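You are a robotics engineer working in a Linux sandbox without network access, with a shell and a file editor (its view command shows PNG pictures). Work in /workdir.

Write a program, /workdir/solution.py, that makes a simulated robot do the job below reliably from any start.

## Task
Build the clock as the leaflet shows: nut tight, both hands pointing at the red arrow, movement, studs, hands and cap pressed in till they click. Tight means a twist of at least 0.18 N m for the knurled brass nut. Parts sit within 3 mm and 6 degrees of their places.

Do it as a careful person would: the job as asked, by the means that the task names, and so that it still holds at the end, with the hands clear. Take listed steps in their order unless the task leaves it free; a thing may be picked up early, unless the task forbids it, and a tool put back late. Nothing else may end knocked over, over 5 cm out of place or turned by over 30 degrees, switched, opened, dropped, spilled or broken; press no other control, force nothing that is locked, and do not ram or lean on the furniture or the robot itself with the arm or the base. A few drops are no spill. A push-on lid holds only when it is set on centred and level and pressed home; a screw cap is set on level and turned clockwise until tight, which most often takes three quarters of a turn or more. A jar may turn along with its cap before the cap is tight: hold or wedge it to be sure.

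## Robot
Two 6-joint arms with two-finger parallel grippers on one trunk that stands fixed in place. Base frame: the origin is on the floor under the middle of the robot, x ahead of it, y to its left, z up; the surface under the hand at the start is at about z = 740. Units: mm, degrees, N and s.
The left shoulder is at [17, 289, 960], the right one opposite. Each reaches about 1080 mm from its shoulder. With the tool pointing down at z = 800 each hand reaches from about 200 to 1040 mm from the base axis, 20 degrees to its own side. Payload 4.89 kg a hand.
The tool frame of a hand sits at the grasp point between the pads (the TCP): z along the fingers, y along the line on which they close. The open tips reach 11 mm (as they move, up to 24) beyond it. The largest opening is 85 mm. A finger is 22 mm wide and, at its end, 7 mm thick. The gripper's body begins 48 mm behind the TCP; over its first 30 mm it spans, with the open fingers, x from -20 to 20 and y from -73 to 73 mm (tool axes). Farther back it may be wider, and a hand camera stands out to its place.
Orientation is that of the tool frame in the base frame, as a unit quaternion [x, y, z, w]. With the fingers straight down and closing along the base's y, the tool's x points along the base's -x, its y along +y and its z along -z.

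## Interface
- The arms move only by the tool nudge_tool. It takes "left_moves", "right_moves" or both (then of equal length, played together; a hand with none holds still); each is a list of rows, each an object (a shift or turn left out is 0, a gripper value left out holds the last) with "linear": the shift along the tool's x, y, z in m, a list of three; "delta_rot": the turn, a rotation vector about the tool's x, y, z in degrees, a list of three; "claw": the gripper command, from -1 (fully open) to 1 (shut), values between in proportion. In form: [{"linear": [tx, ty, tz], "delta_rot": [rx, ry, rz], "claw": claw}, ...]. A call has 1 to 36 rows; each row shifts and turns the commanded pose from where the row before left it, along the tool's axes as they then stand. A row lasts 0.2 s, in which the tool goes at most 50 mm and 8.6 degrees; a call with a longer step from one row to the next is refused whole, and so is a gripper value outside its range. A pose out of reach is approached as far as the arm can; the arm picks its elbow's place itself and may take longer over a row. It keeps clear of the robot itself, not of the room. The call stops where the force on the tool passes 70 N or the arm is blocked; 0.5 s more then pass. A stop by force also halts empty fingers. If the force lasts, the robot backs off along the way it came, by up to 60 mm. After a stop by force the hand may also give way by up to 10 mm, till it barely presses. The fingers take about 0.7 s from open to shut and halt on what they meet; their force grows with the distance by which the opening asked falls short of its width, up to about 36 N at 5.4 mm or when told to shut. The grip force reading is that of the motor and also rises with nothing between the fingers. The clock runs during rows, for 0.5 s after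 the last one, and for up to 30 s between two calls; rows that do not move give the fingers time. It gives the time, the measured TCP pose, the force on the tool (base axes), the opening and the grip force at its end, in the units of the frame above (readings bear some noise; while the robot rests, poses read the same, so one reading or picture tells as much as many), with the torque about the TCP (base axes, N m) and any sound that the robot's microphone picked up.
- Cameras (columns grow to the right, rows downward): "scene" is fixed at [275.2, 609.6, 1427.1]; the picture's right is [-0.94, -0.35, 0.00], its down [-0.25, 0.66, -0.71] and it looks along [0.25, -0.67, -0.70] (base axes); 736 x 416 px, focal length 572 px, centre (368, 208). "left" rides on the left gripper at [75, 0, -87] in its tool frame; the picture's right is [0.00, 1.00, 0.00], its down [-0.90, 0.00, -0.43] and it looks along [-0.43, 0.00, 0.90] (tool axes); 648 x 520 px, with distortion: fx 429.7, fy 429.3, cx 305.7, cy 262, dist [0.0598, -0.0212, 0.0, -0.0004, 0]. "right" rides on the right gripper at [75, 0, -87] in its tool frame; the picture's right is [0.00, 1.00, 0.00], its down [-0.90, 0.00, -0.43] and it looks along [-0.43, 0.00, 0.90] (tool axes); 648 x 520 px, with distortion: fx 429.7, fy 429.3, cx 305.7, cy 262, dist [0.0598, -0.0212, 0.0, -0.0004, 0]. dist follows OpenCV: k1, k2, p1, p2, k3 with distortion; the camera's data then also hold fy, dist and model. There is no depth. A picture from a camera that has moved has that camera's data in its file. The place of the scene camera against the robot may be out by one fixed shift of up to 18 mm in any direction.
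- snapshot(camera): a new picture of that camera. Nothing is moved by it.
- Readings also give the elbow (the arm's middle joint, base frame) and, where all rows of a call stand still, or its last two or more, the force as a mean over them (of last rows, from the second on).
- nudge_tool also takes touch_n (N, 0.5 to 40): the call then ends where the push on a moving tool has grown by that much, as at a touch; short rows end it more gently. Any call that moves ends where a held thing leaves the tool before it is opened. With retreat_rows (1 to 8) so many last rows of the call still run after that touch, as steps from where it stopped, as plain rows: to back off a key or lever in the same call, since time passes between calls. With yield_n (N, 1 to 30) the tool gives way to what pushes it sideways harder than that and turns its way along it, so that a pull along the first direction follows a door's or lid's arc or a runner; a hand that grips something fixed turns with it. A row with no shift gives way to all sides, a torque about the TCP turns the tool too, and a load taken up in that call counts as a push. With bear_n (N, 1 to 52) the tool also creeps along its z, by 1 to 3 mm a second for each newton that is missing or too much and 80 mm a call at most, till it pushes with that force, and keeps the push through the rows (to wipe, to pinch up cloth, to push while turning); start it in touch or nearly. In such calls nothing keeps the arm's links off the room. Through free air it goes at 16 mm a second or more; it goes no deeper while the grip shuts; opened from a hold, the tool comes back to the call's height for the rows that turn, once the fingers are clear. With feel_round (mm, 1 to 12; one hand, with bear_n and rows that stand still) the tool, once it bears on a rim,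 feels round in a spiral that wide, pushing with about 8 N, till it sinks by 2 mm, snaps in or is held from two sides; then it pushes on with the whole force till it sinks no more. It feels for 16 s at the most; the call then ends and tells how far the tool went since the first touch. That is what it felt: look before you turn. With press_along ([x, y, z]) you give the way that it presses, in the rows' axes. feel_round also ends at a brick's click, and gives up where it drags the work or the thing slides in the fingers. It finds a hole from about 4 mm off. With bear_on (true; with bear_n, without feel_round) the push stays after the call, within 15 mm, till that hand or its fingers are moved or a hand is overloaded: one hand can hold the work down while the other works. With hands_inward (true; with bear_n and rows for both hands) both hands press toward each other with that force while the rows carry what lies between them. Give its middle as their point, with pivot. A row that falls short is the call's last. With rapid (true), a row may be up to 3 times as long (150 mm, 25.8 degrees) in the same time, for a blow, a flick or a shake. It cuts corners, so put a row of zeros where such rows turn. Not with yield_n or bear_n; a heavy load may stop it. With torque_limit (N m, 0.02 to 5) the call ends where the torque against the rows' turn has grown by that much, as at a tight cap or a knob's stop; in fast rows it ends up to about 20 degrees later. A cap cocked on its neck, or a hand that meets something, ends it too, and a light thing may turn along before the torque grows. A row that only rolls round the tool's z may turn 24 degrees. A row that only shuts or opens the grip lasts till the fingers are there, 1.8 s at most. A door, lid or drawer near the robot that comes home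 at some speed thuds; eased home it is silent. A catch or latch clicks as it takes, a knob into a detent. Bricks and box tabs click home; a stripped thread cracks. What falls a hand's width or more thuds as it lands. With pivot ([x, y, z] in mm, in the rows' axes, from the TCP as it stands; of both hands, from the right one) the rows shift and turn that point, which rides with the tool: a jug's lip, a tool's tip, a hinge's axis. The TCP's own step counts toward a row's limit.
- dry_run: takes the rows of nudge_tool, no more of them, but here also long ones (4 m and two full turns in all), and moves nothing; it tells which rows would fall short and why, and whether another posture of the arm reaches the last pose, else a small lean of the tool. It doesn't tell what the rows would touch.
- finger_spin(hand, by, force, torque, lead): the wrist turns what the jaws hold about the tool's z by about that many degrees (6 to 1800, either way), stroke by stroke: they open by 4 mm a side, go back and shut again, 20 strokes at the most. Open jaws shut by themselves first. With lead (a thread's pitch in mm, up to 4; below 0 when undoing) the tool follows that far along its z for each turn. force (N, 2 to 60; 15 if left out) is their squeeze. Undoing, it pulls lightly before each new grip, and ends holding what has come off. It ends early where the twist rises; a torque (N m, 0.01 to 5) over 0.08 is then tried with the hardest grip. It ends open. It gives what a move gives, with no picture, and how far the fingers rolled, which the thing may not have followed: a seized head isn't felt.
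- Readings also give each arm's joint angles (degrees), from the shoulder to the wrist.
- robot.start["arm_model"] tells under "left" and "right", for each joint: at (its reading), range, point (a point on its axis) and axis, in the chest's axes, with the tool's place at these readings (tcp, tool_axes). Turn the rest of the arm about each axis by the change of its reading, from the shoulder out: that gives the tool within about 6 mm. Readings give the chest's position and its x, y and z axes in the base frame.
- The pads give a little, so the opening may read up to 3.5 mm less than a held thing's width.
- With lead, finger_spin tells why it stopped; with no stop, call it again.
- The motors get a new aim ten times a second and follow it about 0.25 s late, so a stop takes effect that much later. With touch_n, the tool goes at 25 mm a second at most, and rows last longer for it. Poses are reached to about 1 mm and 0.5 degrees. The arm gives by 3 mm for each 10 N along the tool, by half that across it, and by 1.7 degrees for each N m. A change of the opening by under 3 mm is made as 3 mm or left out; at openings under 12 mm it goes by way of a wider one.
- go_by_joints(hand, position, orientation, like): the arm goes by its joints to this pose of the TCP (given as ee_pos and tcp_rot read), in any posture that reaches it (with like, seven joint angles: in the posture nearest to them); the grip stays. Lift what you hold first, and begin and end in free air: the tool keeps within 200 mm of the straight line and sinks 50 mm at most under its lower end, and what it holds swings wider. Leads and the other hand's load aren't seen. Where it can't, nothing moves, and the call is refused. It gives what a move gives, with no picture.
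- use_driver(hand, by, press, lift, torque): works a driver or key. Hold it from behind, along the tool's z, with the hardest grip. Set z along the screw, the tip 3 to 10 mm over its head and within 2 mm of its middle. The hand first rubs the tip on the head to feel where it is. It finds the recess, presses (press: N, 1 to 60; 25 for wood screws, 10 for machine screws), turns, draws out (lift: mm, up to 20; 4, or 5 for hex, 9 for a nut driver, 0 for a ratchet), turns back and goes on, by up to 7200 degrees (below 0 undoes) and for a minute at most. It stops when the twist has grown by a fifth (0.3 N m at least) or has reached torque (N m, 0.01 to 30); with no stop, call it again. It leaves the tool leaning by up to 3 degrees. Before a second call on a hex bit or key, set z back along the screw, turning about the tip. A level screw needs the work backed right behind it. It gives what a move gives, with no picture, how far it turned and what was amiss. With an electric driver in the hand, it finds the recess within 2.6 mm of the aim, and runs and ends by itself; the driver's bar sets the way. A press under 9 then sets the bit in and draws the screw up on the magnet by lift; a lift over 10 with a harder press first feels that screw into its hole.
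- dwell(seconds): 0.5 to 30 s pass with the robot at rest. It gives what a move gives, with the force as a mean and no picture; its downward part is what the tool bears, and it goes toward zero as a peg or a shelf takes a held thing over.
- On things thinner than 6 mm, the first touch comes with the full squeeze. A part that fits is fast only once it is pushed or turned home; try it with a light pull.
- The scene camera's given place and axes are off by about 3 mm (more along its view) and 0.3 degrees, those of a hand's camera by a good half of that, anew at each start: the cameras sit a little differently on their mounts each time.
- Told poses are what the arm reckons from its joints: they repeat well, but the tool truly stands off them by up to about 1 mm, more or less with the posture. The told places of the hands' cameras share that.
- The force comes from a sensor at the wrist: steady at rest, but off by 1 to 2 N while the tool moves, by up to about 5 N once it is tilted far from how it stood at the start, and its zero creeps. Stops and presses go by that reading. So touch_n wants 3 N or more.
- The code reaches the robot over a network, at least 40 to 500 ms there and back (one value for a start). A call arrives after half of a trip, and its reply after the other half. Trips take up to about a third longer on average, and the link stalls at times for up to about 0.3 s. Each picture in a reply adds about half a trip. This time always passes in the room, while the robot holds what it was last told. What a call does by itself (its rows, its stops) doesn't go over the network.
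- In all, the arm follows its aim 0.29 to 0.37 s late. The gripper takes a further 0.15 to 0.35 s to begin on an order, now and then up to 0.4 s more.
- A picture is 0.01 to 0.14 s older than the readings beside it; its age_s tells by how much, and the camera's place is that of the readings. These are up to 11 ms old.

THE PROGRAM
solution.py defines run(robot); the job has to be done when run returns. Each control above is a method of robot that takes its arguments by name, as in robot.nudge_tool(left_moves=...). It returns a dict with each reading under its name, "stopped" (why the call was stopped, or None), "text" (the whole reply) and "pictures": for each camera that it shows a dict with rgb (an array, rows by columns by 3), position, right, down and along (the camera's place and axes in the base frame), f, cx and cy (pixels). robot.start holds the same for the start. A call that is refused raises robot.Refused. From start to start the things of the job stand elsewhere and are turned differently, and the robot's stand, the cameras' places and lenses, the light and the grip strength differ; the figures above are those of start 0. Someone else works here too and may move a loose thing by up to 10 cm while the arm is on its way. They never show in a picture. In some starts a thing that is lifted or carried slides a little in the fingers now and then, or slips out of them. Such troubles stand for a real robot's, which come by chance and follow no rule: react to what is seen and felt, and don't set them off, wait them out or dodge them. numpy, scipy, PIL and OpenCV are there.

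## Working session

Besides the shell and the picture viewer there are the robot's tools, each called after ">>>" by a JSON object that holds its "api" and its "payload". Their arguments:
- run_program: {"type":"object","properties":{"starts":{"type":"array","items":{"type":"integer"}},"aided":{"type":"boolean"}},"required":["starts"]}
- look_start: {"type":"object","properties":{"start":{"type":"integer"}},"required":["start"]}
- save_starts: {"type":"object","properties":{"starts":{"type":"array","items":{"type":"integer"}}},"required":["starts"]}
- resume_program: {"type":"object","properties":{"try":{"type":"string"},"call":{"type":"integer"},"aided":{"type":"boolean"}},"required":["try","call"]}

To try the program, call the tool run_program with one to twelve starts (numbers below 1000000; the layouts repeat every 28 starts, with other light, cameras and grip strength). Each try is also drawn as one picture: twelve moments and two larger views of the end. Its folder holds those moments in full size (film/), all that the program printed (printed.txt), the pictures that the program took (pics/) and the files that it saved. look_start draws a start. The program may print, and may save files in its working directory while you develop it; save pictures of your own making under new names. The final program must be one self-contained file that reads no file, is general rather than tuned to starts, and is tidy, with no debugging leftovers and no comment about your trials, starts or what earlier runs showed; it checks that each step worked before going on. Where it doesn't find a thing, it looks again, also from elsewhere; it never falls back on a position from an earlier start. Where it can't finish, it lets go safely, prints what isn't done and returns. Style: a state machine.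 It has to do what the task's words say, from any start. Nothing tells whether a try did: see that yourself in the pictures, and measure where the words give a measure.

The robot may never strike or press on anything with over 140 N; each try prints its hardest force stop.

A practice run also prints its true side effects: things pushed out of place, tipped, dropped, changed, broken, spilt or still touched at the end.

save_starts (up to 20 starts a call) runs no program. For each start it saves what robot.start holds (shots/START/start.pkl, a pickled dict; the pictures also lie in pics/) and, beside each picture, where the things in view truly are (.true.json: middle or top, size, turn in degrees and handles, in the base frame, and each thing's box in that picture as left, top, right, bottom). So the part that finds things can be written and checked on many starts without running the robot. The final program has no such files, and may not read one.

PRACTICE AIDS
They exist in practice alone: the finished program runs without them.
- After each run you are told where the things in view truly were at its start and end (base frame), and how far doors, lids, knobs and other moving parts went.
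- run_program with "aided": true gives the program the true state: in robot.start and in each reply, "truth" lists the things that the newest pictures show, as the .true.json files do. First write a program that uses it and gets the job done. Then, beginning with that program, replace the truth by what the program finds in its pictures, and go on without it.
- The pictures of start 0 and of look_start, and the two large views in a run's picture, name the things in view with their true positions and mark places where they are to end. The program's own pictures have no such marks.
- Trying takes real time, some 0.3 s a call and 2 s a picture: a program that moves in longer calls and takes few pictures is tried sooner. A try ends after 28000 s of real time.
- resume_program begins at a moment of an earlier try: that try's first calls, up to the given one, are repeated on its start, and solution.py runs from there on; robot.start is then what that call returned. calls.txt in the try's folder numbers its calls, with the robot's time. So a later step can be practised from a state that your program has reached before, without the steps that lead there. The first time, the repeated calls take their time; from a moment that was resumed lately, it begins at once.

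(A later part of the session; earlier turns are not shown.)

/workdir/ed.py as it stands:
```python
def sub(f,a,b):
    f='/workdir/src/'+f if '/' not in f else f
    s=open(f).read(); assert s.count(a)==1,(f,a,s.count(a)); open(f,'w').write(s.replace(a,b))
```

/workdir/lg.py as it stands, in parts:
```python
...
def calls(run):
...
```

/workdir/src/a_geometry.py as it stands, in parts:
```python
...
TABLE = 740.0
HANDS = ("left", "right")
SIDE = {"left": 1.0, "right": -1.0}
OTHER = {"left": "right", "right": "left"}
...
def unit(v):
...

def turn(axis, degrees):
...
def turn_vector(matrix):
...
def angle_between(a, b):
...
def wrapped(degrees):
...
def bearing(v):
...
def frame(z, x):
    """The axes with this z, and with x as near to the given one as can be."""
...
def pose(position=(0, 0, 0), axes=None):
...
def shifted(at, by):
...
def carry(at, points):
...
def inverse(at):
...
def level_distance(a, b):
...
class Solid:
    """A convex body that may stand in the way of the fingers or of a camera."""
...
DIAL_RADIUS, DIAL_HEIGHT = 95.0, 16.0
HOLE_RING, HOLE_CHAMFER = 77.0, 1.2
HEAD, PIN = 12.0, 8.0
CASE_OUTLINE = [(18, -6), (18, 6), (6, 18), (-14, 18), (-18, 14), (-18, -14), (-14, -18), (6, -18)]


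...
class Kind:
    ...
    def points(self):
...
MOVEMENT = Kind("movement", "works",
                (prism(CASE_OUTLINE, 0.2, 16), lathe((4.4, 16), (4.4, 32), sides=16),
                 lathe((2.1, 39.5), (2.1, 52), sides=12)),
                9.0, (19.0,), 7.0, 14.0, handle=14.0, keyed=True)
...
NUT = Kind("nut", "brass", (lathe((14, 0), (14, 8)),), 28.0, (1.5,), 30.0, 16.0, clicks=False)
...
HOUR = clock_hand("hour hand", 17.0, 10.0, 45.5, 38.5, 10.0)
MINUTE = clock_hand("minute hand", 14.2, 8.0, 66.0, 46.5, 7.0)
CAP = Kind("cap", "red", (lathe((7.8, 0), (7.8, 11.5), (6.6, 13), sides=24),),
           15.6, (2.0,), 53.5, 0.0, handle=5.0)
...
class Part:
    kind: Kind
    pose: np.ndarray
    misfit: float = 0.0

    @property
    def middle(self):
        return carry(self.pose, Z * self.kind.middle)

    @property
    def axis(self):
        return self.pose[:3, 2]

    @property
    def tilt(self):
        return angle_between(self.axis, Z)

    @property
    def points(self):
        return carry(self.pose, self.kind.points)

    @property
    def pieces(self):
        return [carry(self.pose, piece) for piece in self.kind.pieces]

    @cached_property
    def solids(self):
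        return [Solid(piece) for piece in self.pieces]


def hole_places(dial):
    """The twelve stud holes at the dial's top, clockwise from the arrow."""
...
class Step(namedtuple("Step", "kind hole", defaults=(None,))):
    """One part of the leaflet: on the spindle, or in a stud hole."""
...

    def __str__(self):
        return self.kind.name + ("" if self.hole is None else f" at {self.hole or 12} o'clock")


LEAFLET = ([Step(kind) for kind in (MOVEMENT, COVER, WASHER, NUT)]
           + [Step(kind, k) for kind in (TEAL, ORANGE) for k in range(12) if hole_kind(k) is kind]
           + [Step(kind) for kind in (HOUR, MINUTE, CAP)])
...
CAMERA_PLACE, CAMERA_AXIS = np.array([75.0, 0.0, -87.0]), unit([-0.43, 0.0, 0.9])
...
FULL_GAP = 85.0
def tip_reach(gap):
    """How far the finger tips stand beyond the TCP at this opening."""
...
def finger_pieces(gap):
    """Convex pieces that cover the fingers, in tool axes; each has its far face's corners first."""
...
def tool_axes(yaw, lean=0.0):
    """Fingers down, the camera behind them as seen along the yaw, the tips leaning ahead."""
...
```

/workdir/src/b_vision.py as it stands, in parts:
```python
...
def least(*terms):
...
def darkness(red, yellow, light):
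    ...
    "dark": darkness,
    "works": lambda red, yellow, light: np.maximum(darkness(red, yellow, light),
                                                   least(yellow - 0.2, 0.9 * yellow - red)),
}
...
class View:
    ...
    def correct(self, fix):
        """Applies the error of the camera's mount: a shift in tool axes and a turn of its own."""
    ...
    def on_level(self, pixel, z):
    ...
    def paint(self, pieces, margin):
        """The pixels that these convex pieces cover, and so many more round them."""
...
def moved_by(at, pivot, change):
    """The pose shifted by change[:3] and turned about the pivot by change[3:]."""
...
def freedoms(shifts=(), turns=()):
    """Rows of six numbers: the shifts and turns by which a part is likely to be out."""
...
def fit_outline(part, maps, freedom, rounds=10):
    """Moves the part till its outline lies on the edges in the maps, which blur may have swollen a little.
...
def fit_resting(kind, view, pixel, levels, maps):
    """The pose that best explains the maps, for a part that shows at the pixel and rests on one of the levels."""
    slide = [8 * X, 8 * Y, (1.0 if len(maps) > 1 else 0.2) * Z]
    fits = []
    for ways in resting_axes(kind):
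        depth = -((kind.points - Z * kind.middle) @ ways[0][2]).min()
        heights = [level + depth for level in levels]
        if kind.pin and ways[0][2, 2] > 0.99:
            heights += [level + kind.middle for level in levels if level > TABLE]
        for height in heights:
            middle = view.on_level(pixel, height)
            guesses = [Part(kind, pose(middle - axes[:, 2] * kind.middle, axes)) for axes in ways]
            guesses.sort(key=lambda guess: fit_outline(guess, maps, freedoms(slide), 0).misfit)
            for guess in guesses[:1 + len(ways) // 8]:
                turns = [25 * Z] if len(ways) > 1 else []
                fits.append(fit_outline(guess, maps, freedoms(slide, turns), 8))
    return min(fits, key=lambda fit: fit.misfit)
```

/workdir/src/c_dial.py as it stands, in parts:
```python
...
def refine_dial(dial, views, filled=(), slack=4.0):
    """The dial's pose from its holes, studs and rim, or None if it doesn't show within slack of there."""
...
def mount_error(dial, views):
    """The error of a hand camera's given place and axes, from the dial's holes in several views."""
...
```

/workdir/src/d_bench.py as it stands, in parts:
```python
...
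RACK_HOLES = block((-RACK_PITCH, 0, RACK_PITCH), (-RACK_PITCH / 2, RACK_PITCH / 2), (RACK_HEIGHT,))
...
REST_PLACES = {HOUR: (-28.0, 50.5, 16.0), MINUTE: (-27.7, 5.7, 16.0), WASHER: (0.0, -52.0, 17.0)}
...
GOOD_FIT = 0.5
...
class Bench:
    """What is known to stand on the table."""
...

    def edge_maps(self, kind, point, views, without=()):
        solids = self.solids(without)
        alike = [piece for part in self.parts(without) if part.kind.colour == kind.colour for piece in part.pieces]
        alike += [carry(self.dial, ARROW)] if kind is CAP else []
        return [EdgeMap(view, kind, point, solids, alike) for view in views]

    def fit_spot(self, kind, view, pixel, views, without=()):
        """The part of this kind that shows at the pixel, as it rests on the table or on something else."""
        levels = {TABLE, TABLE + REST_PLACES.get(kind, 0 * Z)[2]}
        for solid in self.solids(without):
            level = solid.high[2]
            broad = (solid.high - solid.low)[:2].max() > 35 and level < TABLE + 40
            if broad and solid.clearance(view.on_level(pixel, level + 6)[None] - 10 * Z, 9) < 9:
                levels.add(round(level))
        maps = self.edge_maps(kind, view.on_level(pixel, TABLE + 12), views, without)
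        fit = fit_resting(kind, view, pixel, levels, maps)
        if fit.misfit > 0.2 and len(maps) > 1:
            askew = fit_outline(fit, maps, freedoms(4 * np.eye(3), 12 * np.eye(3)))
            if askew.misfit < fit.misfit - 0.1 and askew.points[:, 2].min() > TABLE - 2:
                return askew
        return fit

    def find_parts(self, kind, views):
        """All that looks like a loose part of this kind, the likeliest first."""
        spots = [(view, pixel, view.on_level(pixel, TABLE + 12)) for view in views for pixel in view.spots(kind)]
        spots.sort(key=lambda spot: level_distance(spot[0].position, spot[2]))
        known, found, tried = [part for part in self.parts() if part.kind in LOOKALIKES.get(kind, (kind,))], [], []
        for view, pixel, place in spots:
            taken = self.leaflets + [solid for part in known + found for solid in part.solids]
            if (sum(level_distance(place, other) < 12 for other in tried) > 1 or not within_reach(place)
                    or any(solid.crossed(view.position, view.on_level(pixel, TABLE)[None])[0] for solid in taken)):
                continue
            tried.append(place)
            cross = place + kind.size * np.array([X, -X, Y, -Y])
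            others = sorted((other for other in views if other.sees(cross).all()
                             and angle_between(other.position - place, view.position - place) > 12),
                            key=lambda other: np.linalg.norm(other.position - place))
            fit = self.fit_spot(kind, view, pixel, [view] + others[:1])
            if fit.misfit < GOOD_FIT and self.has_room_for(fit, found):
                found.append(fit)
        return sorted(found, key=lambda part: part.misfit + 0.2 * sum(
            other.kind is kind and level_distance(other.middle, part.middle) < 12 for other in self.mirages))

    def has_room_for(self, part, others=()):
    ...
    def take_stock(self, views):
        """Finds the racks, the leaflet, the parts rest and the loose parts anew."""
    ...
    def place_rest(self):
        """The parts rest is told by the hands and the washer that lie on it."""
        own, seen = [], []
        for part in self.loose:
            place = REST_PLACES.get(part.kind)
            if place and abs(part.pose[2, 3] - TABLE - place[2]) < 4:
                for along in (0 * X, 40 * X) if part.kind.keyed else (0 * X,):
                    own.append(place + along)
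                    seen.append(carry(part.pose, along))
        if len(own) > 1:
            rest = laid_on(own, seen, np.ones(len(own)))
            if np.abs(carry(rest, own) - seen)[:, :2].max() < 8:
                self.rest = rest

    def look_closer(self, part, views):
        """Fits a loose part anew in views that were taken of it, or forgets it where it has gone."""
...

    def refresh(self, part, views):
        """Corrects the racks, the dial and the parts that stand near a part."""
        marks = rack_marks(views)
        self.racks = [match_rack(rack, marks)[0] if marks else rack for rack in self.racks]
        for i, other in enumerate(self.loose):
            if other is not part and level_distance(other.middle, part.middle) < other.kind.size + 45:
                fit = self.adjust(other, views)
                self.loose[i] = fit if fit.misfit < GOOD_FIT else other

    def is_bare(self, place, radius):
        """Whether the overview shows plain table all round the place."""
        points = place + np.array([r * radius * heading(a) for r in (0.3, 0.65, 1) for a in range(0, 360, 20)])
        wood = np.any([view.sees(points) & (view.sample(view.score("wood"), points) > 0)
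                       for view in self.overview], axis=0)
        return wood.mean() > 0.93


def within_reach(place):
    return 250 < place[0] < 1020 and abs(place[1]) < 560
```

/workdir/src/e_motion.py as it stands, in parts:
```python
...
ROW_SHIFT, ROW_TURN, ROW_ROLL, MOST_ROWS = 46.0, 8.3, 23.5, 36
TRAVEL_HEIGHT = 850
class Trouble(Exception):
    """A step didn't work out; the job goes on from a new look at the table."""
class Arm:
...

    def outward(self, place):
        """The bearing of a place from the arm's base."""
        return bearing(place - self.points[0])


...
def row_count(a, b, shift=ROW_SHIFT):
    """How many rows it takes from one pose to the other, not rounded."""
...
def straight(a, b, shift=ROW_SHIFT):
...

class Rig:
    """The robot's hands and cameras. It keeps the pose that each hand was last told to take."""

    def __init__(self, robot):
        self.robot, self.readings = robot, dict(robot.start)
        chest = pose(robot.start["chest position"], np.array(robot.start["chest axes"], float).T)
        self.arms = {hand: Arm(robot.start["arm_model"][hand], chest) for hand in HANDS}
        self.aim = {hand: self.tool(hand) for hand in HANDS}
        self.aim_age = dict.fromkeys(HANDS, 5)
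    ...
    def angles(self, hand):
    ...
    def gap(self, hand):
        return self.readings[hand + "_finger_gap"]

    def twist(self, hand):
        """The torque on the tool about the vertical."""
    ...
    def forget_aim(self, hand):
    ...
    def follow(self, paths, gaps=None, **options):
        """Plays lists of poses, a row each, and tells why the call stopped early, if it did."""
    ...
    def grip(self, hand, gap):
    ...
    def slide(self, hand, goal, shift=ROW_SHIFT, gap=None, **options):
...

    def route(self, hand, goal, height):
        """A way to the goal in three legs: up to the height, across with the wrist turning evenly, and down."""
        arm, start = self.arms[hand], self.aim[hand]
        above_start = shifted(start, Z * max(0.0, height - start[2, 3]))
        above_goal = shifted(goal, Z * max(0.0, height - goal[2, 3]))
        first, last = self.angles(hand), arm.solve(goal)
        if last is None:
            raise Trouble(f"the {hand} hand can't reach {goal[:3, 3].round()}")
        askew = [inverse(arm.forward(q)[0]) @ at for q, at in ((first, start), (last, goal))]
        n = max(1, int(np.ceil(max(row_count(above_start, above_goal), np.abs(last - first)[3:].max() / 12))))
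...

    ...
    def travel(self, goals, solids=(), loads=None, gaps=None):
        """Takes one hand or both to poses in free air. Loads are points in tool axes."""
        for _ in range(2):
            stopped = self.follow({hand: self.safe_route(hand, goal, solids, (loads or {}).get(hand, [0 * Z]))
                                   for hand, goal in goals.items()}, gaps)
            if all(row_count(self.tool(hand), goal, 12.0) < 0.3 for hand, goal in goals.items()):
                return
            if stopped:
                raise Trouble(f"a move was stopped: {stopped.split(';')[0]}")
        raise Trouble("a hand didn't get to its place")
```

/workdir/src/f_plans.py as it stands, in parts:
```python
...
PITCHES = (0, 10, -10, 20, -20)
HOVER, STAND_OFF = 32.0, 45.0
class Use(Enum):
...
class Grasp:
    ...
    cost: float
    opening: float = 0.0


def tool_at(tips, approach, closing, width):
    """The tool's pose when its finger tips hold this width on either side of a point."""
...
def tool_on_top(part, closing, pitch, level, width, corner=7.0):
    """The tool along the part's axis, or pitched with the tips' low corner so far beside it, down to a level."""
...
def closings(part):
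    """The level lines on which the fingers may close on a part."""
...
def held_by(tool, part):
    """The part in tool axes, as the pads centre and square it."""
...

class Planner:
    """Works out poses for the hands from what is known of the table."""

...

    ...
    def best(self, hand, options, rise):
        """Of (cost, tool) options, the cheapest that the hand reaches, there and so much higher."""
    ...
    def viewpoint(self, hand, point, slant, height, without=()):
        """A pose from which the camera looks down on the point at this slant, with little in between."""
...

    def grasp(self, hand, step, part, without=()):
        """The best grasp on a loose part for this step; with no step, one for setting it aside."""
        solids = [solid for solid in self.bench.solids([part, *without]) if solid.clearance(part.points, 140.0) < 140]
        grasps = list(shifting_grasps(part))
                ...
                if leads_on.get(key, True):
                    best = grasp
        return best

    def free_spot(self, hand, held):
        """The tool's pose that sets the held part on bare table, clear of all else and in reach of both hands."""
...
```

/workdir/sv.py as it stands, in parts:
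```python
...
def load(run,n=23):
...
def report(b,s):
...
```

```bash
cd /workdir; python3 - <<'E'
from ed import sub
# --- vision
sub('b_vision.py','''    "works": lambda red, yellow, light: np.maximum(darkness(red, yellow, light),
                                                   least(yellow - 0.2, 0.9 * yellow - red)),''',
'''    "works": lambda red, yellow, light: np.maximum.reduce([
        darkness(red, yellow, light), least(-0.95 - light, 0.3 - red), least(yellow - 0.2, 0.9 * yellow - red)]),''')
sub('b_vision.py','''        heights = [level + depth for level in levels]
        if kind.pin and ways[0][2, 2] > 0.99:
            heights += [level + kind.middle for level in levels if level > TABLE]
        for height in heights:
            middle = view.on_level(pixel, height)
''','''        for level in levels:
            middle = view.on_level(pixel, level + depth)
''')
# --- bench
sub('d_bench.py','''        fit = fit_resting(kind, view, pixel, levels, maps)
''','''        fit = fit_resting(kind, view, pixel, levels, maps)
        for hole in self.holes() if kind.pin else ():
            if level_distance(view.on_level(pixel, hole[2] + kind.middle), hole) < 6:
                sunk = fit_outline(Part(kind, pose(hole)), maps, freedoms([2 * X, 2 * Y, 0.3 * Z]))
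                if sunk.misfit < fit.misfit + 0.1:
                    return sunk
''')
sub('d_bench.py','''    def edge_maps(self''','''    def holes(self):
        return np.vstack([hole_places(self.dial)] + [carry(rack, RACK_HOLES) for rack in self.racks])

    def edge_maps(self''')
sub('d_bench.py','''        return sorted(found, key=lambda part: part.misfit + 0.2 * sum(
            other.kind is kind and level_distance(other.middle, part.middle) < 12 for other in self.mirages))
''','''        return sorted(found, key=self.doubt)

    def doubt(self, part):
        """Grows for a part that fits badly, lies far off or off its rest, or wasn't there at a closer look."""
        mirages = sum(other.kind is part.kind and level_distance(other.middle, part.middle) < 12
                      for other in self.mirages)
        far_off = max(0.0, level_distance(part.middle, self.dial[:3, 3]) - 380) / 500
        return part.misfit + 0.2 * mirages + far_off + 0.15 * (part.kind in REST_PLACES and not at_rest_level(part))
''')
sub('d_bench.py','''            place = REST_PLACES.get(part.kind)
            if place and abs(part.pose[2, 3] - TABLE - place[2]) < 4:
                for along in (0 * X, 40 * X) if part.kind.keyed else (0 * X,):
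                    own.append(place + along)
''','''            if part.kind in REST_PLACES and at_rest_level(part):
                for along in (0 * X, 40 * X) if part.kind.keyed else (0 * X,):
                    own.append(REST_PLACES[part.kind] + along)
''')
sub('d_bench.py','''def within_reach(place):''','''def at_rest_level(part):
    return abs(part.pose[2, 3] - TABLE - REST_PLACES[part.kind][2]) < 4


def within_reach(place):''')
sub('d_bench.py','''                self.loose[i] = fit if fit.misfit < GOOD_FIT else other
''','''                self.loose[i] = fit if fit.misfit < GOOD_FIT else other
        self.place_rest()

    def on_dial(self, part):
        return level_distance(part.middle, self.dial[:3, 3]) < DIAL_RADIUS and part.middle[2] > TABLE + DIAL_HEIGHT

    def topmost(self, part):
        """The part itself, or the one that lies on it."""
        return next((other for other in self.loose if other.middle[2] > part.middle[2] + 7
                     and level_distance(other.middle, part.middle) < part.kind.radius + 2), part)
''')
sub('d_bench.py','"""Corrects the racks, the dial and the parts that stand near a part."""','"""Corrects the racks and the parts that stand near a part."""')
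# --- geometry
sub('a_geometry.py','''    def __str__(self):''','''    @property
    def entry(self):
        """How far over its seat the part may first touch something."""
        if self.hole is not None:
            return PIN
        return DIAL_HEIGHT - MOVEMENT.seat if self.kind is MOVEMENT else SPINDLE_TOP - self.kind.seat

    def __str__(self):''')
sub('a_geometry.py','''HEAD, PIN = 12.0, 8.0
''','''HEAD, PIN = 12.0, 8.0
BUSH_TOP, SPINDLE_TOP = 39.0, 59.0
''')
# --- motion
sub('e_motion.py','''    def outward(self, place):''','''    def roll_range(self, angles):
        """How far the tool can roll about its z from these joint angles, back and ahead."""
        return np.sort((self.limits[5] - angles[5]) * np.sign(self.axes[5] @ self.tool[:3, 2])) + (6, -6)

    def outward(self, place):''')
sub('e_motion.py','''class Rig:''','''def screwed(start, degrees, pitch=0.0):
    """Poses that roll the tool about its z, and advance it along that by the pitch for each turn."""
    n = max(1, int(np.ceil(abs(degrees) / ROW_ROLL)))
    return [start @ pose(angle / 360 * pitch * Z, turn(Z, angle)) for angle in degrees * np.arange(1, n + 1) / n]


class Rig:''')
sub('e_motion.py','''    def route(self''','''    def rise(self, hand, height):
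        return self.slide(hand, shifted(self.aim[hand], height * Z), 20.0)

    def touch(self, hand, goal, force=5.0):
        """Goes slowly to the goal, or till the tool meets something; tells how far it stays short."""
        self.slide(hand, goal, 5.0, touch_n=force)
        return float((goal[:3, 3] - self.tool(hand)[:3, 3]) @ unit(goal[:3, 2]))

    def bear_down(self, hand, force, **options):
        """Pushes straight down with this force."""
        down = self.aim[hand][:3, :3].T @ -Z
        self.follow({hand: [self.aim[hand]] * 4}, bear_n=force, press_along=down.round(4).tolist(), **options)

    def route(self''')
# --- plans
sub('f_plans.py','''    opening: float = 0.0
''','''    opening: float = 0.0
    hand: str = None
    part: Part = None
''')
sub('f_plans.py','''                    best = grasp
        return best
''','''                    best, grasp.hand, grasp.part = grasp, hand, part
        return best

    def fetching(self, step, part):
        """The best grasp of either hand on the part, which is to be set aside unless it is of the step's kind."""
        step = step if step is not None and step.kind is part.kind else None
        near = "left" if part.middle[1] > 0 else "right"
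        grasps = [self.grasp(near, step, part)]
        if grasps[0] is None or grasps[0].cost > (20 if grasps[0].use is Use.PASS_ON else 8):
            grasps.append(self.grasp(OTHER[near], step, part))
        return min(filter(None, grasps), key=lambda grasp: grasp.cost + 4 * (grasp.hand != near), default=None)

    def errand(self, step):
        """The grasp on the part to go for next: one for the step, or one that is in the way."""
        bench = self.bench
        wanted = sorted((part for part in bench.loose if part.kind is step.kind),
                        key=lambda part: (part.tilt > 15, level_distance(part.middle, bench.dial[:3, 3])))
        grasps = []
        for part in list(filter(bench.on_dial, bench.loose)) or map(bench.topmost, wanted):
            grasps.append(self.fetching(step, part))
            if grasps[-1] is not None and grasps[-1].use is not Use.SET_ASIDE and grasps[-1].cost < 35:
                return grasps[-1]
        if not any(grasps):
            grasps = [self.fetching(None, other) for other in bench.loose for part in wanted
                      if other is not part and level_distance(other.middle, part.middle) < other.kind.size + 35]
        return min(filter(None, grasps), key=lambda grasp: grasp.cost, default=None)

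    def pressing(self, step):
        """The hand and the tool's pose at which the finger tips rest on top of the step's part in its seat."""
        part = Part(step.kind, step.seat(self.bench.dial))
        for pitch, hand in itertools.product(PITCHES, HANDS if part.middle[1] > 0 else HANDS[::-1]):
            tools = [tool_on_top(part, closing, pitch, step.kind.top, step.kind.straddle, 0.0) for closing in closings(part)]
            tool = self.best(hand, [(0.0, tool) for tool in tools], 50.0)
            if tool is not None:
                return hand, tool
        raise Trouble("no hand reaches its seat")
''')
sub('f_plans.py','''class Planner:''','''def seating(step, dial, held, tool):
    """The pose nearest to the tool's that has the held part in its seat."""
    seat = step.seat(dial)
    if not step.kind.keyed:
        seat = pose(seat[:3, 3], frame(Z, (tool @ held.pose)[:3, 0]))
    return seat @ inverse(held.pose)


class Planner:''')
sub('f_plans.py','''    def grasp(self, hand, step, part, without=()):''','''    def grasp(self, hand, step, part):''')
sub('f_plans.py','self.bench.solids([part, *without])','self.bench.solids([part])')
E
cat > src/g_job.py <<'E'


# ---------------------------------------------------------------- the job

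PARK = {hand: pose((430.0, SIDE[hand] * 430.0, 1000.0), tool_axes(0)) for hand in HANDS}
THREAD_PITCH, TIGHT, AIMED_TWIST = 1.5, 0.18, 0.27
PUSH = 30.0
TRIES_PER_STEP = 20


class State(Enum):
    SURVEY = auto()
    CALIBRATE = auto()
    CHOOSE = auto()
    LOOK = auto()
    PICK = auto()
    HAND_OVER = auto()
    SET_ASIDE = auto()
    SET_IN = auto()
    TIGHTEN = auto()
    CHECK = auto()
    PRESS = auto()
    INSPECT = auto()
    RECOVER = auto()
    FINISH = auto()
    DONE = auto()


class Job:
    """The state machine. Each state has a method of its name, which returns the next state."""

    def __init__(self, robot):
        self.rig, self.bench = Rig(robot), Bench()
        self.planner = Planner(self.rig, self.bench)
        self.uncalibrated = list(HANDS)
        self.surveys, self.tries = 0, dict.fromkeys(LEAFLET + [None], 0)
        self.views, self.grasp = [], None
        self.hand, self.held, self.held_width = HANDS[0], None, 0.0
        self.unchecked, self.clicked = False, False
        self.faults = []

    def run(self):
        state = State.SURVEY
        while state is not State.DONE:
            if state in (State.CHOOSE, State.RECOVER):
                self.tries[self.step] += 1
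                state = state if self.tries[self.step] <= TRIES_PER_STEP else State.FINISH
            try:
                state = getattr(self, state.name.lower())()
            except Trouble as trouble:
                print(f"{self.step or 'inspection'}: {trouble}")
                state = State.DONE if state is State.FINISH else State.RECOVER

    @property
    def step(self):
        return next((step for step in LEAFLET if step not in self.bench.done), None)

    # ------------------------------------------------------------ finding things

    def survey(self):
        """Both hands look over their halves of the table, from other places each time."""
        beside = (230.0, 170.0, 310.0)[self.surveys % 3]
        self.surveys += 1
        self.views = []
        for x, lean in ((430.0, -12.0), (580.0, -12.0), (720.0, -5.0)):
            axes = tool_axes(0, lean)
            self.go({hand: pose((x, SIDE[hand] * beside, 1130.0) - axes @ CAMERA_PLACE, axes) for hand in HANDS},
                    dict.fromkeys(HANDS, FULL_GAP))
            self.views += [self.rig.snapshot(hand) for hand in HANDS]
        self.go({"right": pose((590.0, 0.0, 1040.0), tool_axes(0, -12))})
        self.views.append(self.rig.snapshot("right"))
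        self.find_dial(self.views)
        if self.uncalibrated:
            return State.CALIBRATE
        self.bench.take_stock(self.views)
        return State.CHOOSE

    def calibrate(self):
        """Measures how each hand's camera sits on its mount, from the dial's holes."""
        top = carry(self.bench.dial, DIAL_HEIGHT * Z)
        while self.uncalibrated:
            hand, views = self.uncalibrated[-1], []
            outward = self.rig.arms[hand].outward(top) / 2
            for yaw, lean, distance in ((-45, 0, 250), (0, 18, 230), (45, 0, 250)):
                axes = tool_axes(outward + yaw, lean)
                self.go({hand: pose(top - axes @ (distance * CAMERA_AXIS + CAMERA_PLACE), axes)})
                views.append(self.rig.snapshot(hand))
            self.find_dial(views)
            fix = mount_error(self.bench.dial, views)
            if fix is None:
                raise Trouble(f"the {hand} camera doesn't show the dial's holes well")
            self.rig.mount[self.uncalibrated.pop()] = fix
            self.views += views
        for view in self.views:
            view.correct(self.rig.mount[view.hand])
        self.find_dial(self.views[-6:])
        self.bench.take_stock(self.views)
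        return State.CHOOSE

    def choose(self):
        """Settles which hand goes for which part."""
        if self.step is None:
            return State.INSPECT
        if self.unchecked:
            return State.TIGHTEN if self.step.kind is NUT else State.PRESS
        self.grasp = self.planner.errand(self.step)
        if self.grasp is None:
            raise Trouble("none is in sight that can be grasped")
        self.hand = self.grasp.hand
        return State.LOOK

    def look(self):
        """Takes two close pictures of the part, and plans the grasp anew from them."""
        hand, part = self.hand, self.grasp.part
        self.views = []
        for slant in (42.0, 8.0):
            tool = self.planner.viewpoint(hand, part.middle, slant, 175.0, [part])
            if tool is not None:
                self.go({hand: tool}, {hand: FULL_GAP})
                self.views.append(self.rig.snapshot(hand))
        found = self.bench.look_closer(part, self.views) if self.views else part
        if found is None:
            raise Trouble(f"the {part.kind.name} isn't where it was seen")
        self.bench.refresh(found, self.views)
        for_step = found.kind is self.step.kind and self.grasp.use is not Use.SET_ASIDE
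        grasp = self.planner.grasp(hand, self.step if for_step else None, found)
        if grasp is None or grasp.cost > self.grasp.cost + 15 or self.bench.topmost(found) is not found:
            return State.CHOOSE
        self.grasp = grasp
        return State.PICK

    # ------------------------------------------------------------ moving parts

    def pick(self):
        """Checks from just above that the part is still there, grasps it and lifts it."""
        hand, grasp, rig = self.hand, self.grasp, self.rig
        self.go({hand: shifted(grasp.tool, STAND_OFF * Z)}, {hand: grasp.opening})
        part = self.bench.adjust(grasp.part, self.views + [rig.snapshot(hand)])
        if part.misfit > GOOD_FIT + 0.1:
            raise Trouble(f"the {part.kind.name} has been moved")
        tool = part.pose @ inverse(grasp.part.pose) @ grasp.tool
        rig.slide(hand, shifted(tool, 30 * Z))
        short = rig.touch(hand, tool)
        if short > 2.5:
            raise Trouble(f"the fingers met something {short:.0f} mm too early")
        if rig.readings["stopped"]:
            rig.rise(hand, 0.8)
        if not -3.6 < rig.grip(hand, 0.0) - grasp.width < 2.5:
            raise Trouble(f"the fingers closed to {rig.gap(hand):.0f} mm, not to {grasp.width:.0f} mm")
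        self.bench.loose.remove(grasp.part)
        self.held, self.held_width = held_by(rig.tool(hand), part), grasp.width
        rig.rise(hand, STAND_OFF)
        self.check_hold()
        return {Use.SET_IN: State.SET_IN, Use.PASS_ON: State.HAND_OVER, Use.SET_ASIDE: State.SET_ASIDE}[grasp.use]

    def hand_over(self):
        """The other hand takes the part by its top, so that it can set it in from above."""
        giver, taker, kind, rig = self.hand, OTHER[self.hand], self.held.kind, self.rig
        meeting = self.planner.meeting(giver, self.step, self.held)
        if meeting is None:
            return State.SET_ASIDE
        giving, taking = meeting
        planned = Part(kind, giving @ self.held.pose)
        self.go({giver: giving, taker: shifted(taking, 110 * planned.axis)}, {taker: kind.width + 16})
        rig.slide(taker, shifted(taking, STAND_OFF * planned.axis))
        self.check_hold()
        part = self.held_part_in(rig.snapshot(taker))
        short = rig.touch(taker, part.pose @ inverse(planned.pose) @ taking, 6.0)
        if short > 2.5 or not -3.6 < rig.grip(taker, 0.0) - kind.width < 2.5:
            rig.grip(taker, kind.width + 16)
            rig.slide(taker, shifted(taking, 110 * planned.axis))
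            raise Trouble("the other hand didn't get hold of it")
        rig.grip(giver, self.held_width + 14)
        self.hand, self.held, self.held_width = taker, held_by(rig.tool(taker), part), kind.width
        rig.slide(taker, shifted(rig.aim[taker], 40 * planned.axis), 20.0)
        rig.follow({hand: straight(rig.aim[hand], rig.aim[hand] @ pose(-45 * Z)) for hand in HANDS})
        self.check_hold()
        return State.SET_IN

    def set_aside(self):
        """Puts the held part down on a free spot, where it is easier to get at."""
        hand, rig = self.hand, self.rig
        tool = self.planner.free_spot(hand, self.held)
        self.go({hand: shifted(tool, 25 * Z)})
        self.check_hold()
        rig.touch(hand, shifted(tool, -4 * Z), 4.0)
        self.bench.loose.append(Part(self.held.kind, rig.tool(hand) @ self.held.pose))
        self.let_go()
        return State.CHOOSE

    def set_in(self):
        """Lowers the held part into its seat, and pushes it home if it is one that clicks."""
        hand, step, rig = self.hand, self.step, self.rig
        for width in (2.0, 3.5, 5.0):
            seat = self.sight_seat()
            if seat is None:
                return State.SET_ASIDE
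            clicks = rig.clicks
            above = shifted(seat, (step.entry + 10) * Z)
            rig.follow({hand: straight(rig.aim[hand], above, 20.0) + [above]})
            goal = shifted(seat, (BUSH_TOP - NUT.seat) * Z if step.kind is NUT else 0 * Z)
            short = rig.touch(hand, shifted(goal, -3 * Z), 4.0) - 3
            if step.kind in (HOUR, MINUTE):
                self.aim_blade()
            if short < step.entry + 5 and (step.kind.clicks or short > 2.5):
                rig.bear_down(hand, PUSH if step.kind.clicks else 9.0, feel_round=width)
            self.clicked = rig.clicks > clicks
            if self.clicked or rig.tool(hand)[2, 3] < goal[2, 3] + 3.5:
                self.unchecked = True
                self.let_go()
                return State.TIGHTEN if step.kind is NUT else State.CHECK
            rig.rise(hand, step.entry + 10)
        raise Trouble("it doesn't go into its seat")

    def tighten(self):
        """Runs the nut down its thread stroke by stroke, and then turns it on while reading the twist."""
        rig = self.rig
        left = self.feel_top()
        if not -2 < left < BUSH_TOP - NUT.seat + 3:
            self.unchecked = False
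            raise Trouble("it isn't on its thread")
        hand = self.hand
        rig.rise(hand, 3.0)
        for _ in range(16):
            ahead = self.take_nut(left)
            before, pushed = rig.tool(hand)[2, 3], rig.aim[hand] @ pose(1.5 * Z)
            stiff = rig.follow({hand: [pushed] * 2 + screwed(pushed, ahead, THREAD_PITCH * (left > 1))}, torque_limit=0.12)
            left -= before - rig.tool(hand)[2, 3]
            if stiff and left > 3.5:
                rig.follow({hand: screwed(rig.aim[hand], rig.arms[hand].roll_range(rig.angles(hand))[0])})
            elif stiff and self.twist_nut() >= TIGHT:
                self.held_width = NUT.width
                self.let_go()
                return State.PRESS
        raise Trouble("it doesn't get tight")

    # ------------------------------------------------------------ checking

    def check(self):
        """A part counts as done where it has clicked, if it is one that clicks, and shows in its seat."""
        step, view = self.step, self.rig.snapshot(self.hand)
        self.locate_dial(view)
        part = self.bench.in_seat(step, [view])
        if part is None or step.kind.clicks and not self.clicked:
            return State.PRESS
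        return self.accept()

    def press(self):
        """Feels with the finger tips how high the part sits, and presses one that clicks home."""
        step, rig = self.step, self.rig
        high = self.feel_top()
        if step.kind.clicks and -2 < high < min(step.entry, 8.0) - 1:
            before = rig.tool(self.hand)[2, 3]
            rig.bear_down(self.hand, PUSH + 5)
            high -= before - rig.tool(self.hand)[2, 3]
        rig.rise(self.hand, 55.0)
        if not -2.5 < high < 1.5:
            self.unchecked = False
            raise Trouble(f"the finger tips find its seat {high:+.0f} mm off its height")
        return self.accept()

    def inspect(self):
        """Looks at the finished clock from two sides; studs or a cap that are missing are set in again."""
        top, views = carry(self.bench.dial, DIAL_HEIGHT * Z), []
        hand = "left" if top[1] > 0 else "right"
        for yaw in (-40, 40):
            axes = tool_axes(self.rig.arms[hand].outward(top) / 2 + yaw)
            self.go({hand: pose(top - axes @ (280 * CAMERA_AXIS + CAMERA_PLACE), axes)}, {hand: FULL_GAP})
            views.append(self.rig.snapshot(hand))
        self.find_dial(views)
        for step in LEAFLET:
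            if step.kind.pin or step.kind is CAP:
                if self.bench.in_seat(step, views) is None:
                    self.bench.done.remove(step)
                    self.unchecked = True
                    return State.CHOOSE
        self.faults = [f"the {step} is {abs(askew):.0f} degrees off the arrow" for step in (Step(HOUR), Step(MINUTE))
                       for askew in [self.bench.askew(step, views)] if abs(askew) > 6]
        return State.FINISH

    def recover(self):
        """Gets the hands clear, puts down what is still held, and starts over from a new survey."""
        self.get_clear()
        return State.SURVEY

    def finish(self):
        """Leaves the hands empty and clear of the clock, and tells what isn't done."""
        missing = [str(step) for step in LEAFLET if step not in self.bench.done] + self.faults
        print("Not done: " + ", ".join(missing) if missing else "The clock is built.")
        self.get_clear()
        self.go(PARK)
        return State.DONE

    # ------------------------------------------------------------ shared moves

    def go(self, goals, gaps=None):
        """Takes hands to poses through free air; a hand without one gets out of the way."""
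        solids = [] if self.bench.dial is None else self.bench.solids()
        loads = {self.hand: self.held.points} if self.held else {}
        idle = {hand: PARK[hand] for hand in HANDS
                if hand not in goals and row_count(self.rig.aim[hand], PARK[hand]) > 0.5}
        self.rig.travel({**goals, **idle}, solids, loads, gaps)

    def get_clear(self):
        rig = self.rig
        if self.held is not None and rig.gap(self.hand) < self.held_width - 4:
            self.held = None
        for hand in HANDS:
            rig.forget_aim(hand)
            if rig.aim[hand][2, 3] < TRAVEL_HEIGHT - 10:
                if self.held is None and rig.readings[hand + "_grasp_force"] > 3:
                    rig.grip(hand, rig.gap(hand) + 8)
                rig.rise(hand, min(60.0, TRAVEL_HEIGHT - rig.aim[hand][2, 3]))
        if self.held is not None:
            self.set_aside()

    def check_hold(self):
        if self.rig.gap(self.hand) < self.held_width - 4:
            self.held = None
            raise Trouble("it slipped out of the fingers")

    def let_go(self):
        self.rig.grip(self.hand, max(self.rig.gap(self.hand), self.held_width) + 10)
        self.held = None
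        self.rig.rise(self.hand, 55.0)

    def accept(self):
        seat = self.step.seat(self.bench.dial)
        self.bench.loose = [part for part in self.bench.loose if np.linalg.norm(part.pose[:3, 3] - seat[:3, 3]) > 6]
        self.bench.done.append(self.step)
        self.unchecked = False
        return State.CHOOSE

    def find_dial(self, views):
        known = self.bench.dial
        dial = find_dial(views, self.bench.filled, bearing(known[:3, 0]) if Step(HOUR) in self.bench.done else None)
        if dial is None:
            raise Trouble("the dial isn't in sight")
        self.bench.dial = dial

    def locate_dial(self, view):
        """Corrects the dial's pose from a close view, and tells whether it shows there."""
        for slack in (3.0, 7.0):
            dial = refine_dial(self.bench.dial, [view], self.bench.filled, slack)
            if dial is not None:
                self.bench.dial = dial
                return True
        return False

    def held_part_in(self, view):
        """The held part where the view shows it, as it may have slid or turned in the fingers."""
        tool = self.rig.tool(self.hand)
        part = Part(self.held.kind, tool @ self.held.pose)
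        fingers = [] if view.hand == self.hand else [carry(tool, piece) for piece in finger_pieces(self.rig.gap(self.hand))]
        return self.bench.fit_held(part, view, tool, fingers)

    def sight_seat(self):
        """From over the seat, measures the dial and the held part; gives the tool's pose for seating it."""
        hand, step, rig = self.hand, self.step, self.rig
        seat = self.planner.seat(hand, step, self.held, (step.kind.width + 10,))
        if seat is None:
            return None
        aside = 45 * seat[:3, 1] * np.sign(-seat[0, 1] or 1) if step.kind in (NUT, MINUTE) else 0 * Z
        for height in (HOVER, HOVER + 60):
            self.go({hand: shifted(seat, (step.entry + height) * Z + aside)})
            self.check_hold()
            view = rig.snapshot(hand)
            if self.locate_dial(view):
                self.held = Part(step.kind, inverse(view.tool) @ self.held_part_in(view).pose)
                return seating(step, self.bench.dial, self.held, seat)
        raise Trouble("the dial isn't where it was")

    def aim_blade(self):
        """Turns a clock hand that touches the spindle till it points at the arrow."""
        hand, rig = self.hand, self.rig
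        part = self.held_part_in(rig.snapshot(hand))
        askew = wrapped(bearing(part.pose[:3, 0]) - bearing(self.bench.dial[:3, 0]))
        if abs(askew) > 1.5:
            rig.slide(hand, moved_by(rig.aim[hand], part.pose[:3, 3], np.r_[0, 0, 0, -askew * Z]))

    def feel_top(self):
        """How far over its proper height the finger tips meet the top of the step's part."""
        step, rig = self.step, self.rig
        for _ in range(2):
            self.hand, tool = self.planner.pressing(step)
            self.go({self.hand: shifted(tool, 50 * Z)}, {self.hand: step.kind.straddle})
            before = self.bench.dial
            self.locate_dial(rig.snapshot(self.hand))
            tool = self.bench.dial @ inverse(before) @ tool
            rig.slide(self.hand, shifted(tool, 25 * Z))
            return rig.touch(self.hand, shifted(tool, -4 * Z), 4.0) - 4

    def take_nut(self, left):
        """Winds the open hand back and grips the nut, which has so far left to go; gives the roll ahead."""
        hand, rig = self.hand, self.rig
        rig.grip(hand, NUT.width + 10)
        level = NUT.seat + max(left, 0.0) + 2.5 + tip_reach(NUT.width)
        start = pose(carry(self.bench.dial, level * Z), frame(-Z, rig.aim[hand][:3, 0]))
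        back, ahead = rig.arms[hand].roll_range(rig.angles(hand))
        rig.follow({hand: straight(rig.aim[hand], start, 10.0) + screwed(start, back)})
        if abs(rig.grip(hand, 0.0) - NUT.width) > 3.6:
            raise Trouble("the fingers don't find the nut")
        return ahead - back

    def twist_nut(self):
        """Turns the seated nut on in small steps, bearing down so that the dial holds; gives the greatest twist."""
        hand, rig = self.hand, self.rig
        self.take_nut(0.0)
        zero, greatest = rig.twist(hand), 0.0
        pushed = rig.aim[hand] @ pose(2.5 * Z)
        for angle in range(5, 66, 6):
            rig.follow({hand: [pushed @ pose(axes=turn(Z, angle))] * 3})
            greatest = max(greatest, rig.twist(hand) - zero)
            if greatest >= AIMED_TWIST:
                break
        return greatest


def run(robot):
    Job(robot).run()
E
python3 - <<'E'
import sys; sys.path.insert(0,'/workdir')
from ed import sub
sub('g_job.py','''        for _ in range(2):
            self.hand, tool = self.planner.pressing(step)
            self.go({self.hand: shifted(tool, 50 * Z)}, {self.hand: step.kind.straddle})
            before = self.bench.dial
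            self.locate_dial(rig.snapshot(self.hand))
            tool = self.bench.dial @ inverse(before) @ tool
            rig.slide(self.hand, shifted(tool, 25 * Z))
            return rig.touch(self.hand, shifted(tool, -4 * Z), 4.0) - 4
''','''        self.hand, tool = self.planner.pressing(step)
        self.go({self.hand: shifted(tool, 50 * Z)}, {self.hand: step.kind.straddle})
        before = self.bench.dial
        self.locate_dial(rig.snapshot(self.hand))
        tool = self.bench.dial @ inverse(before) @ tool
        rig.slide(self.hand, shifted(tool, 25 * Z))
        return rig.touch(self.hand, shifted(tool, -4 * Z), 4.0) - 4
''')
sub('d_bench.py','''    def refresh(self, part, views):''','''    def fit_held(self, part, view, tool, fingers):
        """Corrects a part in a gripper, where it can slide along the pads and turn between them."""
        kind = part.kind
        edges, = self.edge_maps(kind, part.middle, [view])
        edges.solids += [Solid(piece) for piece in fingers]
        if kind is MOVEMENT:
            edges.blurred |= view.paint(fingers, 3) > 0
        across, closing, along = tool[:3, :3].T
        turns = [8 * part.axis] if kind.keyed else []
        fit = fit_outline(part, [edges], freedoms([2 * across, 0.6 * closing, 1.5 * along], turns))
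        return fit if fit.misfit < GOOD_FIT else part

    def fit_seat(self, step, views):
        part = Part(step.kind, step.seat(self.dial))
        maps = self.edge_maps(step.kind, part.middle, views, [step])
        return fit_outline(part, maps, freedoms([1.5 * X, 1.5 * Y, 0.3 * Z], [5 * Z] if step.kind.keyed else []))

    def in_seat(self, step, views):
        """The step's part as the views show it in its seat, or None if they don't."""
        fit = self.fit_seat(step, views)
        return fit if fit.misfit < GOOD_FIT and level_distance(fit.pose[:3, 3], step.seat(self.dial)[:3, 3]) < 2 else None

    def askew(self, step, views):
        """By how much the step's part points beside the arrow."""
        return wrapped(bearing(self.fit_seat(step, views).pose[:3, 0]) - bearing(self.dial[:3, 0]))

    def refresh(self, part, views):''')
E
cat > exp/trace.py <<'E'


def _trace():
    def short(x):
        if isinstance(x, Part): return '%s(%s t%.0f b%.0f m%.2f)' % (x.kind.name[:4], x.pose[:3, 3].round(1), x.tilt, bearing(x.pose[:3, 0] if x.kind.keyed and x.tilt < 20 else x.axis), x.misfit)
        if isinstance(x, Grasp): return 'G(%s %s c%.0f open%.0f lean%.0f %s)' % (x.hand, x.use.name, x.cost, x.opening, angle_between(x.tool[:3, 2], -Z), short(x.part))
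        if isinstance(x, float): return '%.2f' % x
        if isinstance(x, np.ndarray) and x.shape == (4, 4): return '%s b%.1f' % (x[:3, 3].round(1), bearing(x[:3, 0]))
        return str(x)[:100]
    def wrap(cls, name, show):
        f = getattr(cls, name)
        def g(self, *a, **k):
            t = _time.process_time()
            r = f(self, *a, **k)
            s = show(self, r, a, k)
            if s: print('   ' + name, s, *(['cpu%.0f' % (_time.process_time() - t)] if _time.process_time() - t > 3 else []))
            return r
        setattr(cls, name, g)
    def state(name):
        f = getattr(Job, name)
        def g(self):
            if name != 'choose': print(name.upper(), self.step, 't%.0f' % self.rig.readings['time_s'])
            _pickle.dump(self.rig.mount, open('mount.pkl', 'wb'))
            return f(self)
        setattr(Job, name, g)
    for s in State:
        if s is not State.DONE: state(s.name.lower())
    def true(view, p):
        tr = [x for x in getattr(view, 'truth', None) or [] if np.linalg.norm(np.array(x['centre']) - (p.points.min(0) + p.points.max(0)) / 2) < 14 and p.kind.name.split()[0] in x['name']]
        return ' err%s y%.0f t%.0f' % (((p.points.min(0) + p.points.max(0)) / 2 - tr[0]['centre']).round(1), tr[0]['yaw'], tr[0]['tilt']) if tr else ''
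    snap = Rig.snapshot
    def snapshot(self, hand):
        v = snap(self, hand); v.truth = self.readings.get('truth'); return v
    Rig.snapshot = snapshot
    wrap(Planner, 'errand', lambda s, r, a, k: short(r))
    wrap(Bench, 'take_stock', lambda s, r, a, k: 'dial ' + short(s.dial) + ' racks %d rest %s n=%d ' % (len(s.racks), s.rest is not None, len(s.loose)) + ' '.join('%s(%.0f,%.0f,%.0f t%.0f m%.2f)' % (p.kind.name[:3], *p.middle - TABLE * Z, p.tilt, p.misfit) for p in s.loose))
    wrap(Bench, 'look_closer', lambda s, r, a, k: short(r) + (true(a[1][-1], r) if r else ''))
    wrap(Bench, 'fit_held', lambda s, r, a, k: 'moved %s turn %.1f m%.2f' % ((a[2][:3, :3].T @ (r.pose[:3, 3] - a[0].pose[:3, 3])).round(1), np.linalg.norm(turn_vector(r.pose[:3, :3] @ a[0].pose[:3, :3].T)), r.misfit) + true(a[1], r))
    wrap(Bench, 'fit_seat', lambda s, r, a, k: '%s m%.2f d%.1f turn %.1f' % (a[0], r.misfit, level_distance(r.pose[:3, 3], a[0].seat(s.dial)[:3, 3]), wrapped(bearing(r.pose[:3, 0]) - bearing(s.dial[:3, 0]))))
    wrap(Job, 'locate_dial', lambda s, r, a, k: '%s %s' % (r, short(s.bench.dial)))
    wrap(Job, 'twist_nut', lambda s, r, a, k: short(r))
    wrap(Job, 'take_nut', lambda s, r, a, k: 'left %.1f ahead %.0f z %.1f' % (a[0], r, s.rig.tool(s.hand)[2, 3]))
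    wrap(Job, 'feel_top', lambda s, r, a, k: short(r))
    wrap(Rig, 'touch', lambda s, r, a, k: '%.1f %s' % (r, 'stop' if s.readings['stopped'] else ''))
    wrap(Rig, 'grip', lambda s, r, a, k: '%s %.1f %.0fN' % (a[0], r, s.readings[a[0] + '_grasp_force']) if a[1] == 0 else '')
    wrap(Rig, 'bear_down', lambda s, r, a, k: ' | '.join(l.split('; the comm')[0].split(': ', 1)[-1][:60] for l in s.readings['text'].split('\n') if l.startswith(('the ', 'heard', 'stopped'))) + ' z%.1f' % s.tool(a[0])[2, 3])
    pick = Job.pick
    def p(self):
        print('    ' + short(self.grasp)); return pick(self)
    Job.pick = p
    adj = Bench.adjust
    def adjust(self, part, views):
        r = adj(self, part, views)
        if len(views) == 3: print('   adjust', (r.pose[:3, 3] - part.pose[:3, 3]).round(1), 'm%.2f' % r.misfit)
        return r
    Bench.adjust = adjust


_trace()
E
cat > plan.py <<'E'
from sv import *
class Rob:
    def __init__(s,run): s.start=calls(run)[0][2]
for run in sys.argv[1:]:
    vs=load('runs/'+run); t=time.time()
    b=Bench(); b.dial=find_dial(vs[-6:]); b.take_stock(vs)
    print(run,'t %.1f'%(time.time()-t),' '.join(report(b,int(run.split('start')[1]))))
    rig=Rig(Rob('runs/'+run)); pl=Planner(rig,b)
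    for step in LEAFLET:
        for _ in range(3):
            t=time.time(); g=pl.errand(step)
            if g is None: print('  ',step,'NONE'); break
            print('  ',step,g.hand,g.use.name,'c%.0f o%.0f lean%.0f'%(g.cost,g.opening,angle_between(g.tool[:3,2],-Z)),g.part.kind.name,g.part.middle.round(),'t%.0f'%g.part.tilt,'%.1fs'%(time.time()-t),[pl.viewpoint(g.hand,g.part.middle,s,175,[g.part]) is not None for s in (42,8)])
            b.loose.remove(g.part)
            if g.use is not Use.SET_ASIDE: break
            rig.readings[g.hand+'_finger_gap']=g.width
            held=held_by(g.tool,g.part); tool=pl.free_spot(g.hand,held); b.loose.append(Part(held.kind,tool@held.pose))
        pl.pressing(step)
        b.done.append(step)
E
python3 plan.py 022_start0 022_start27
```

```text
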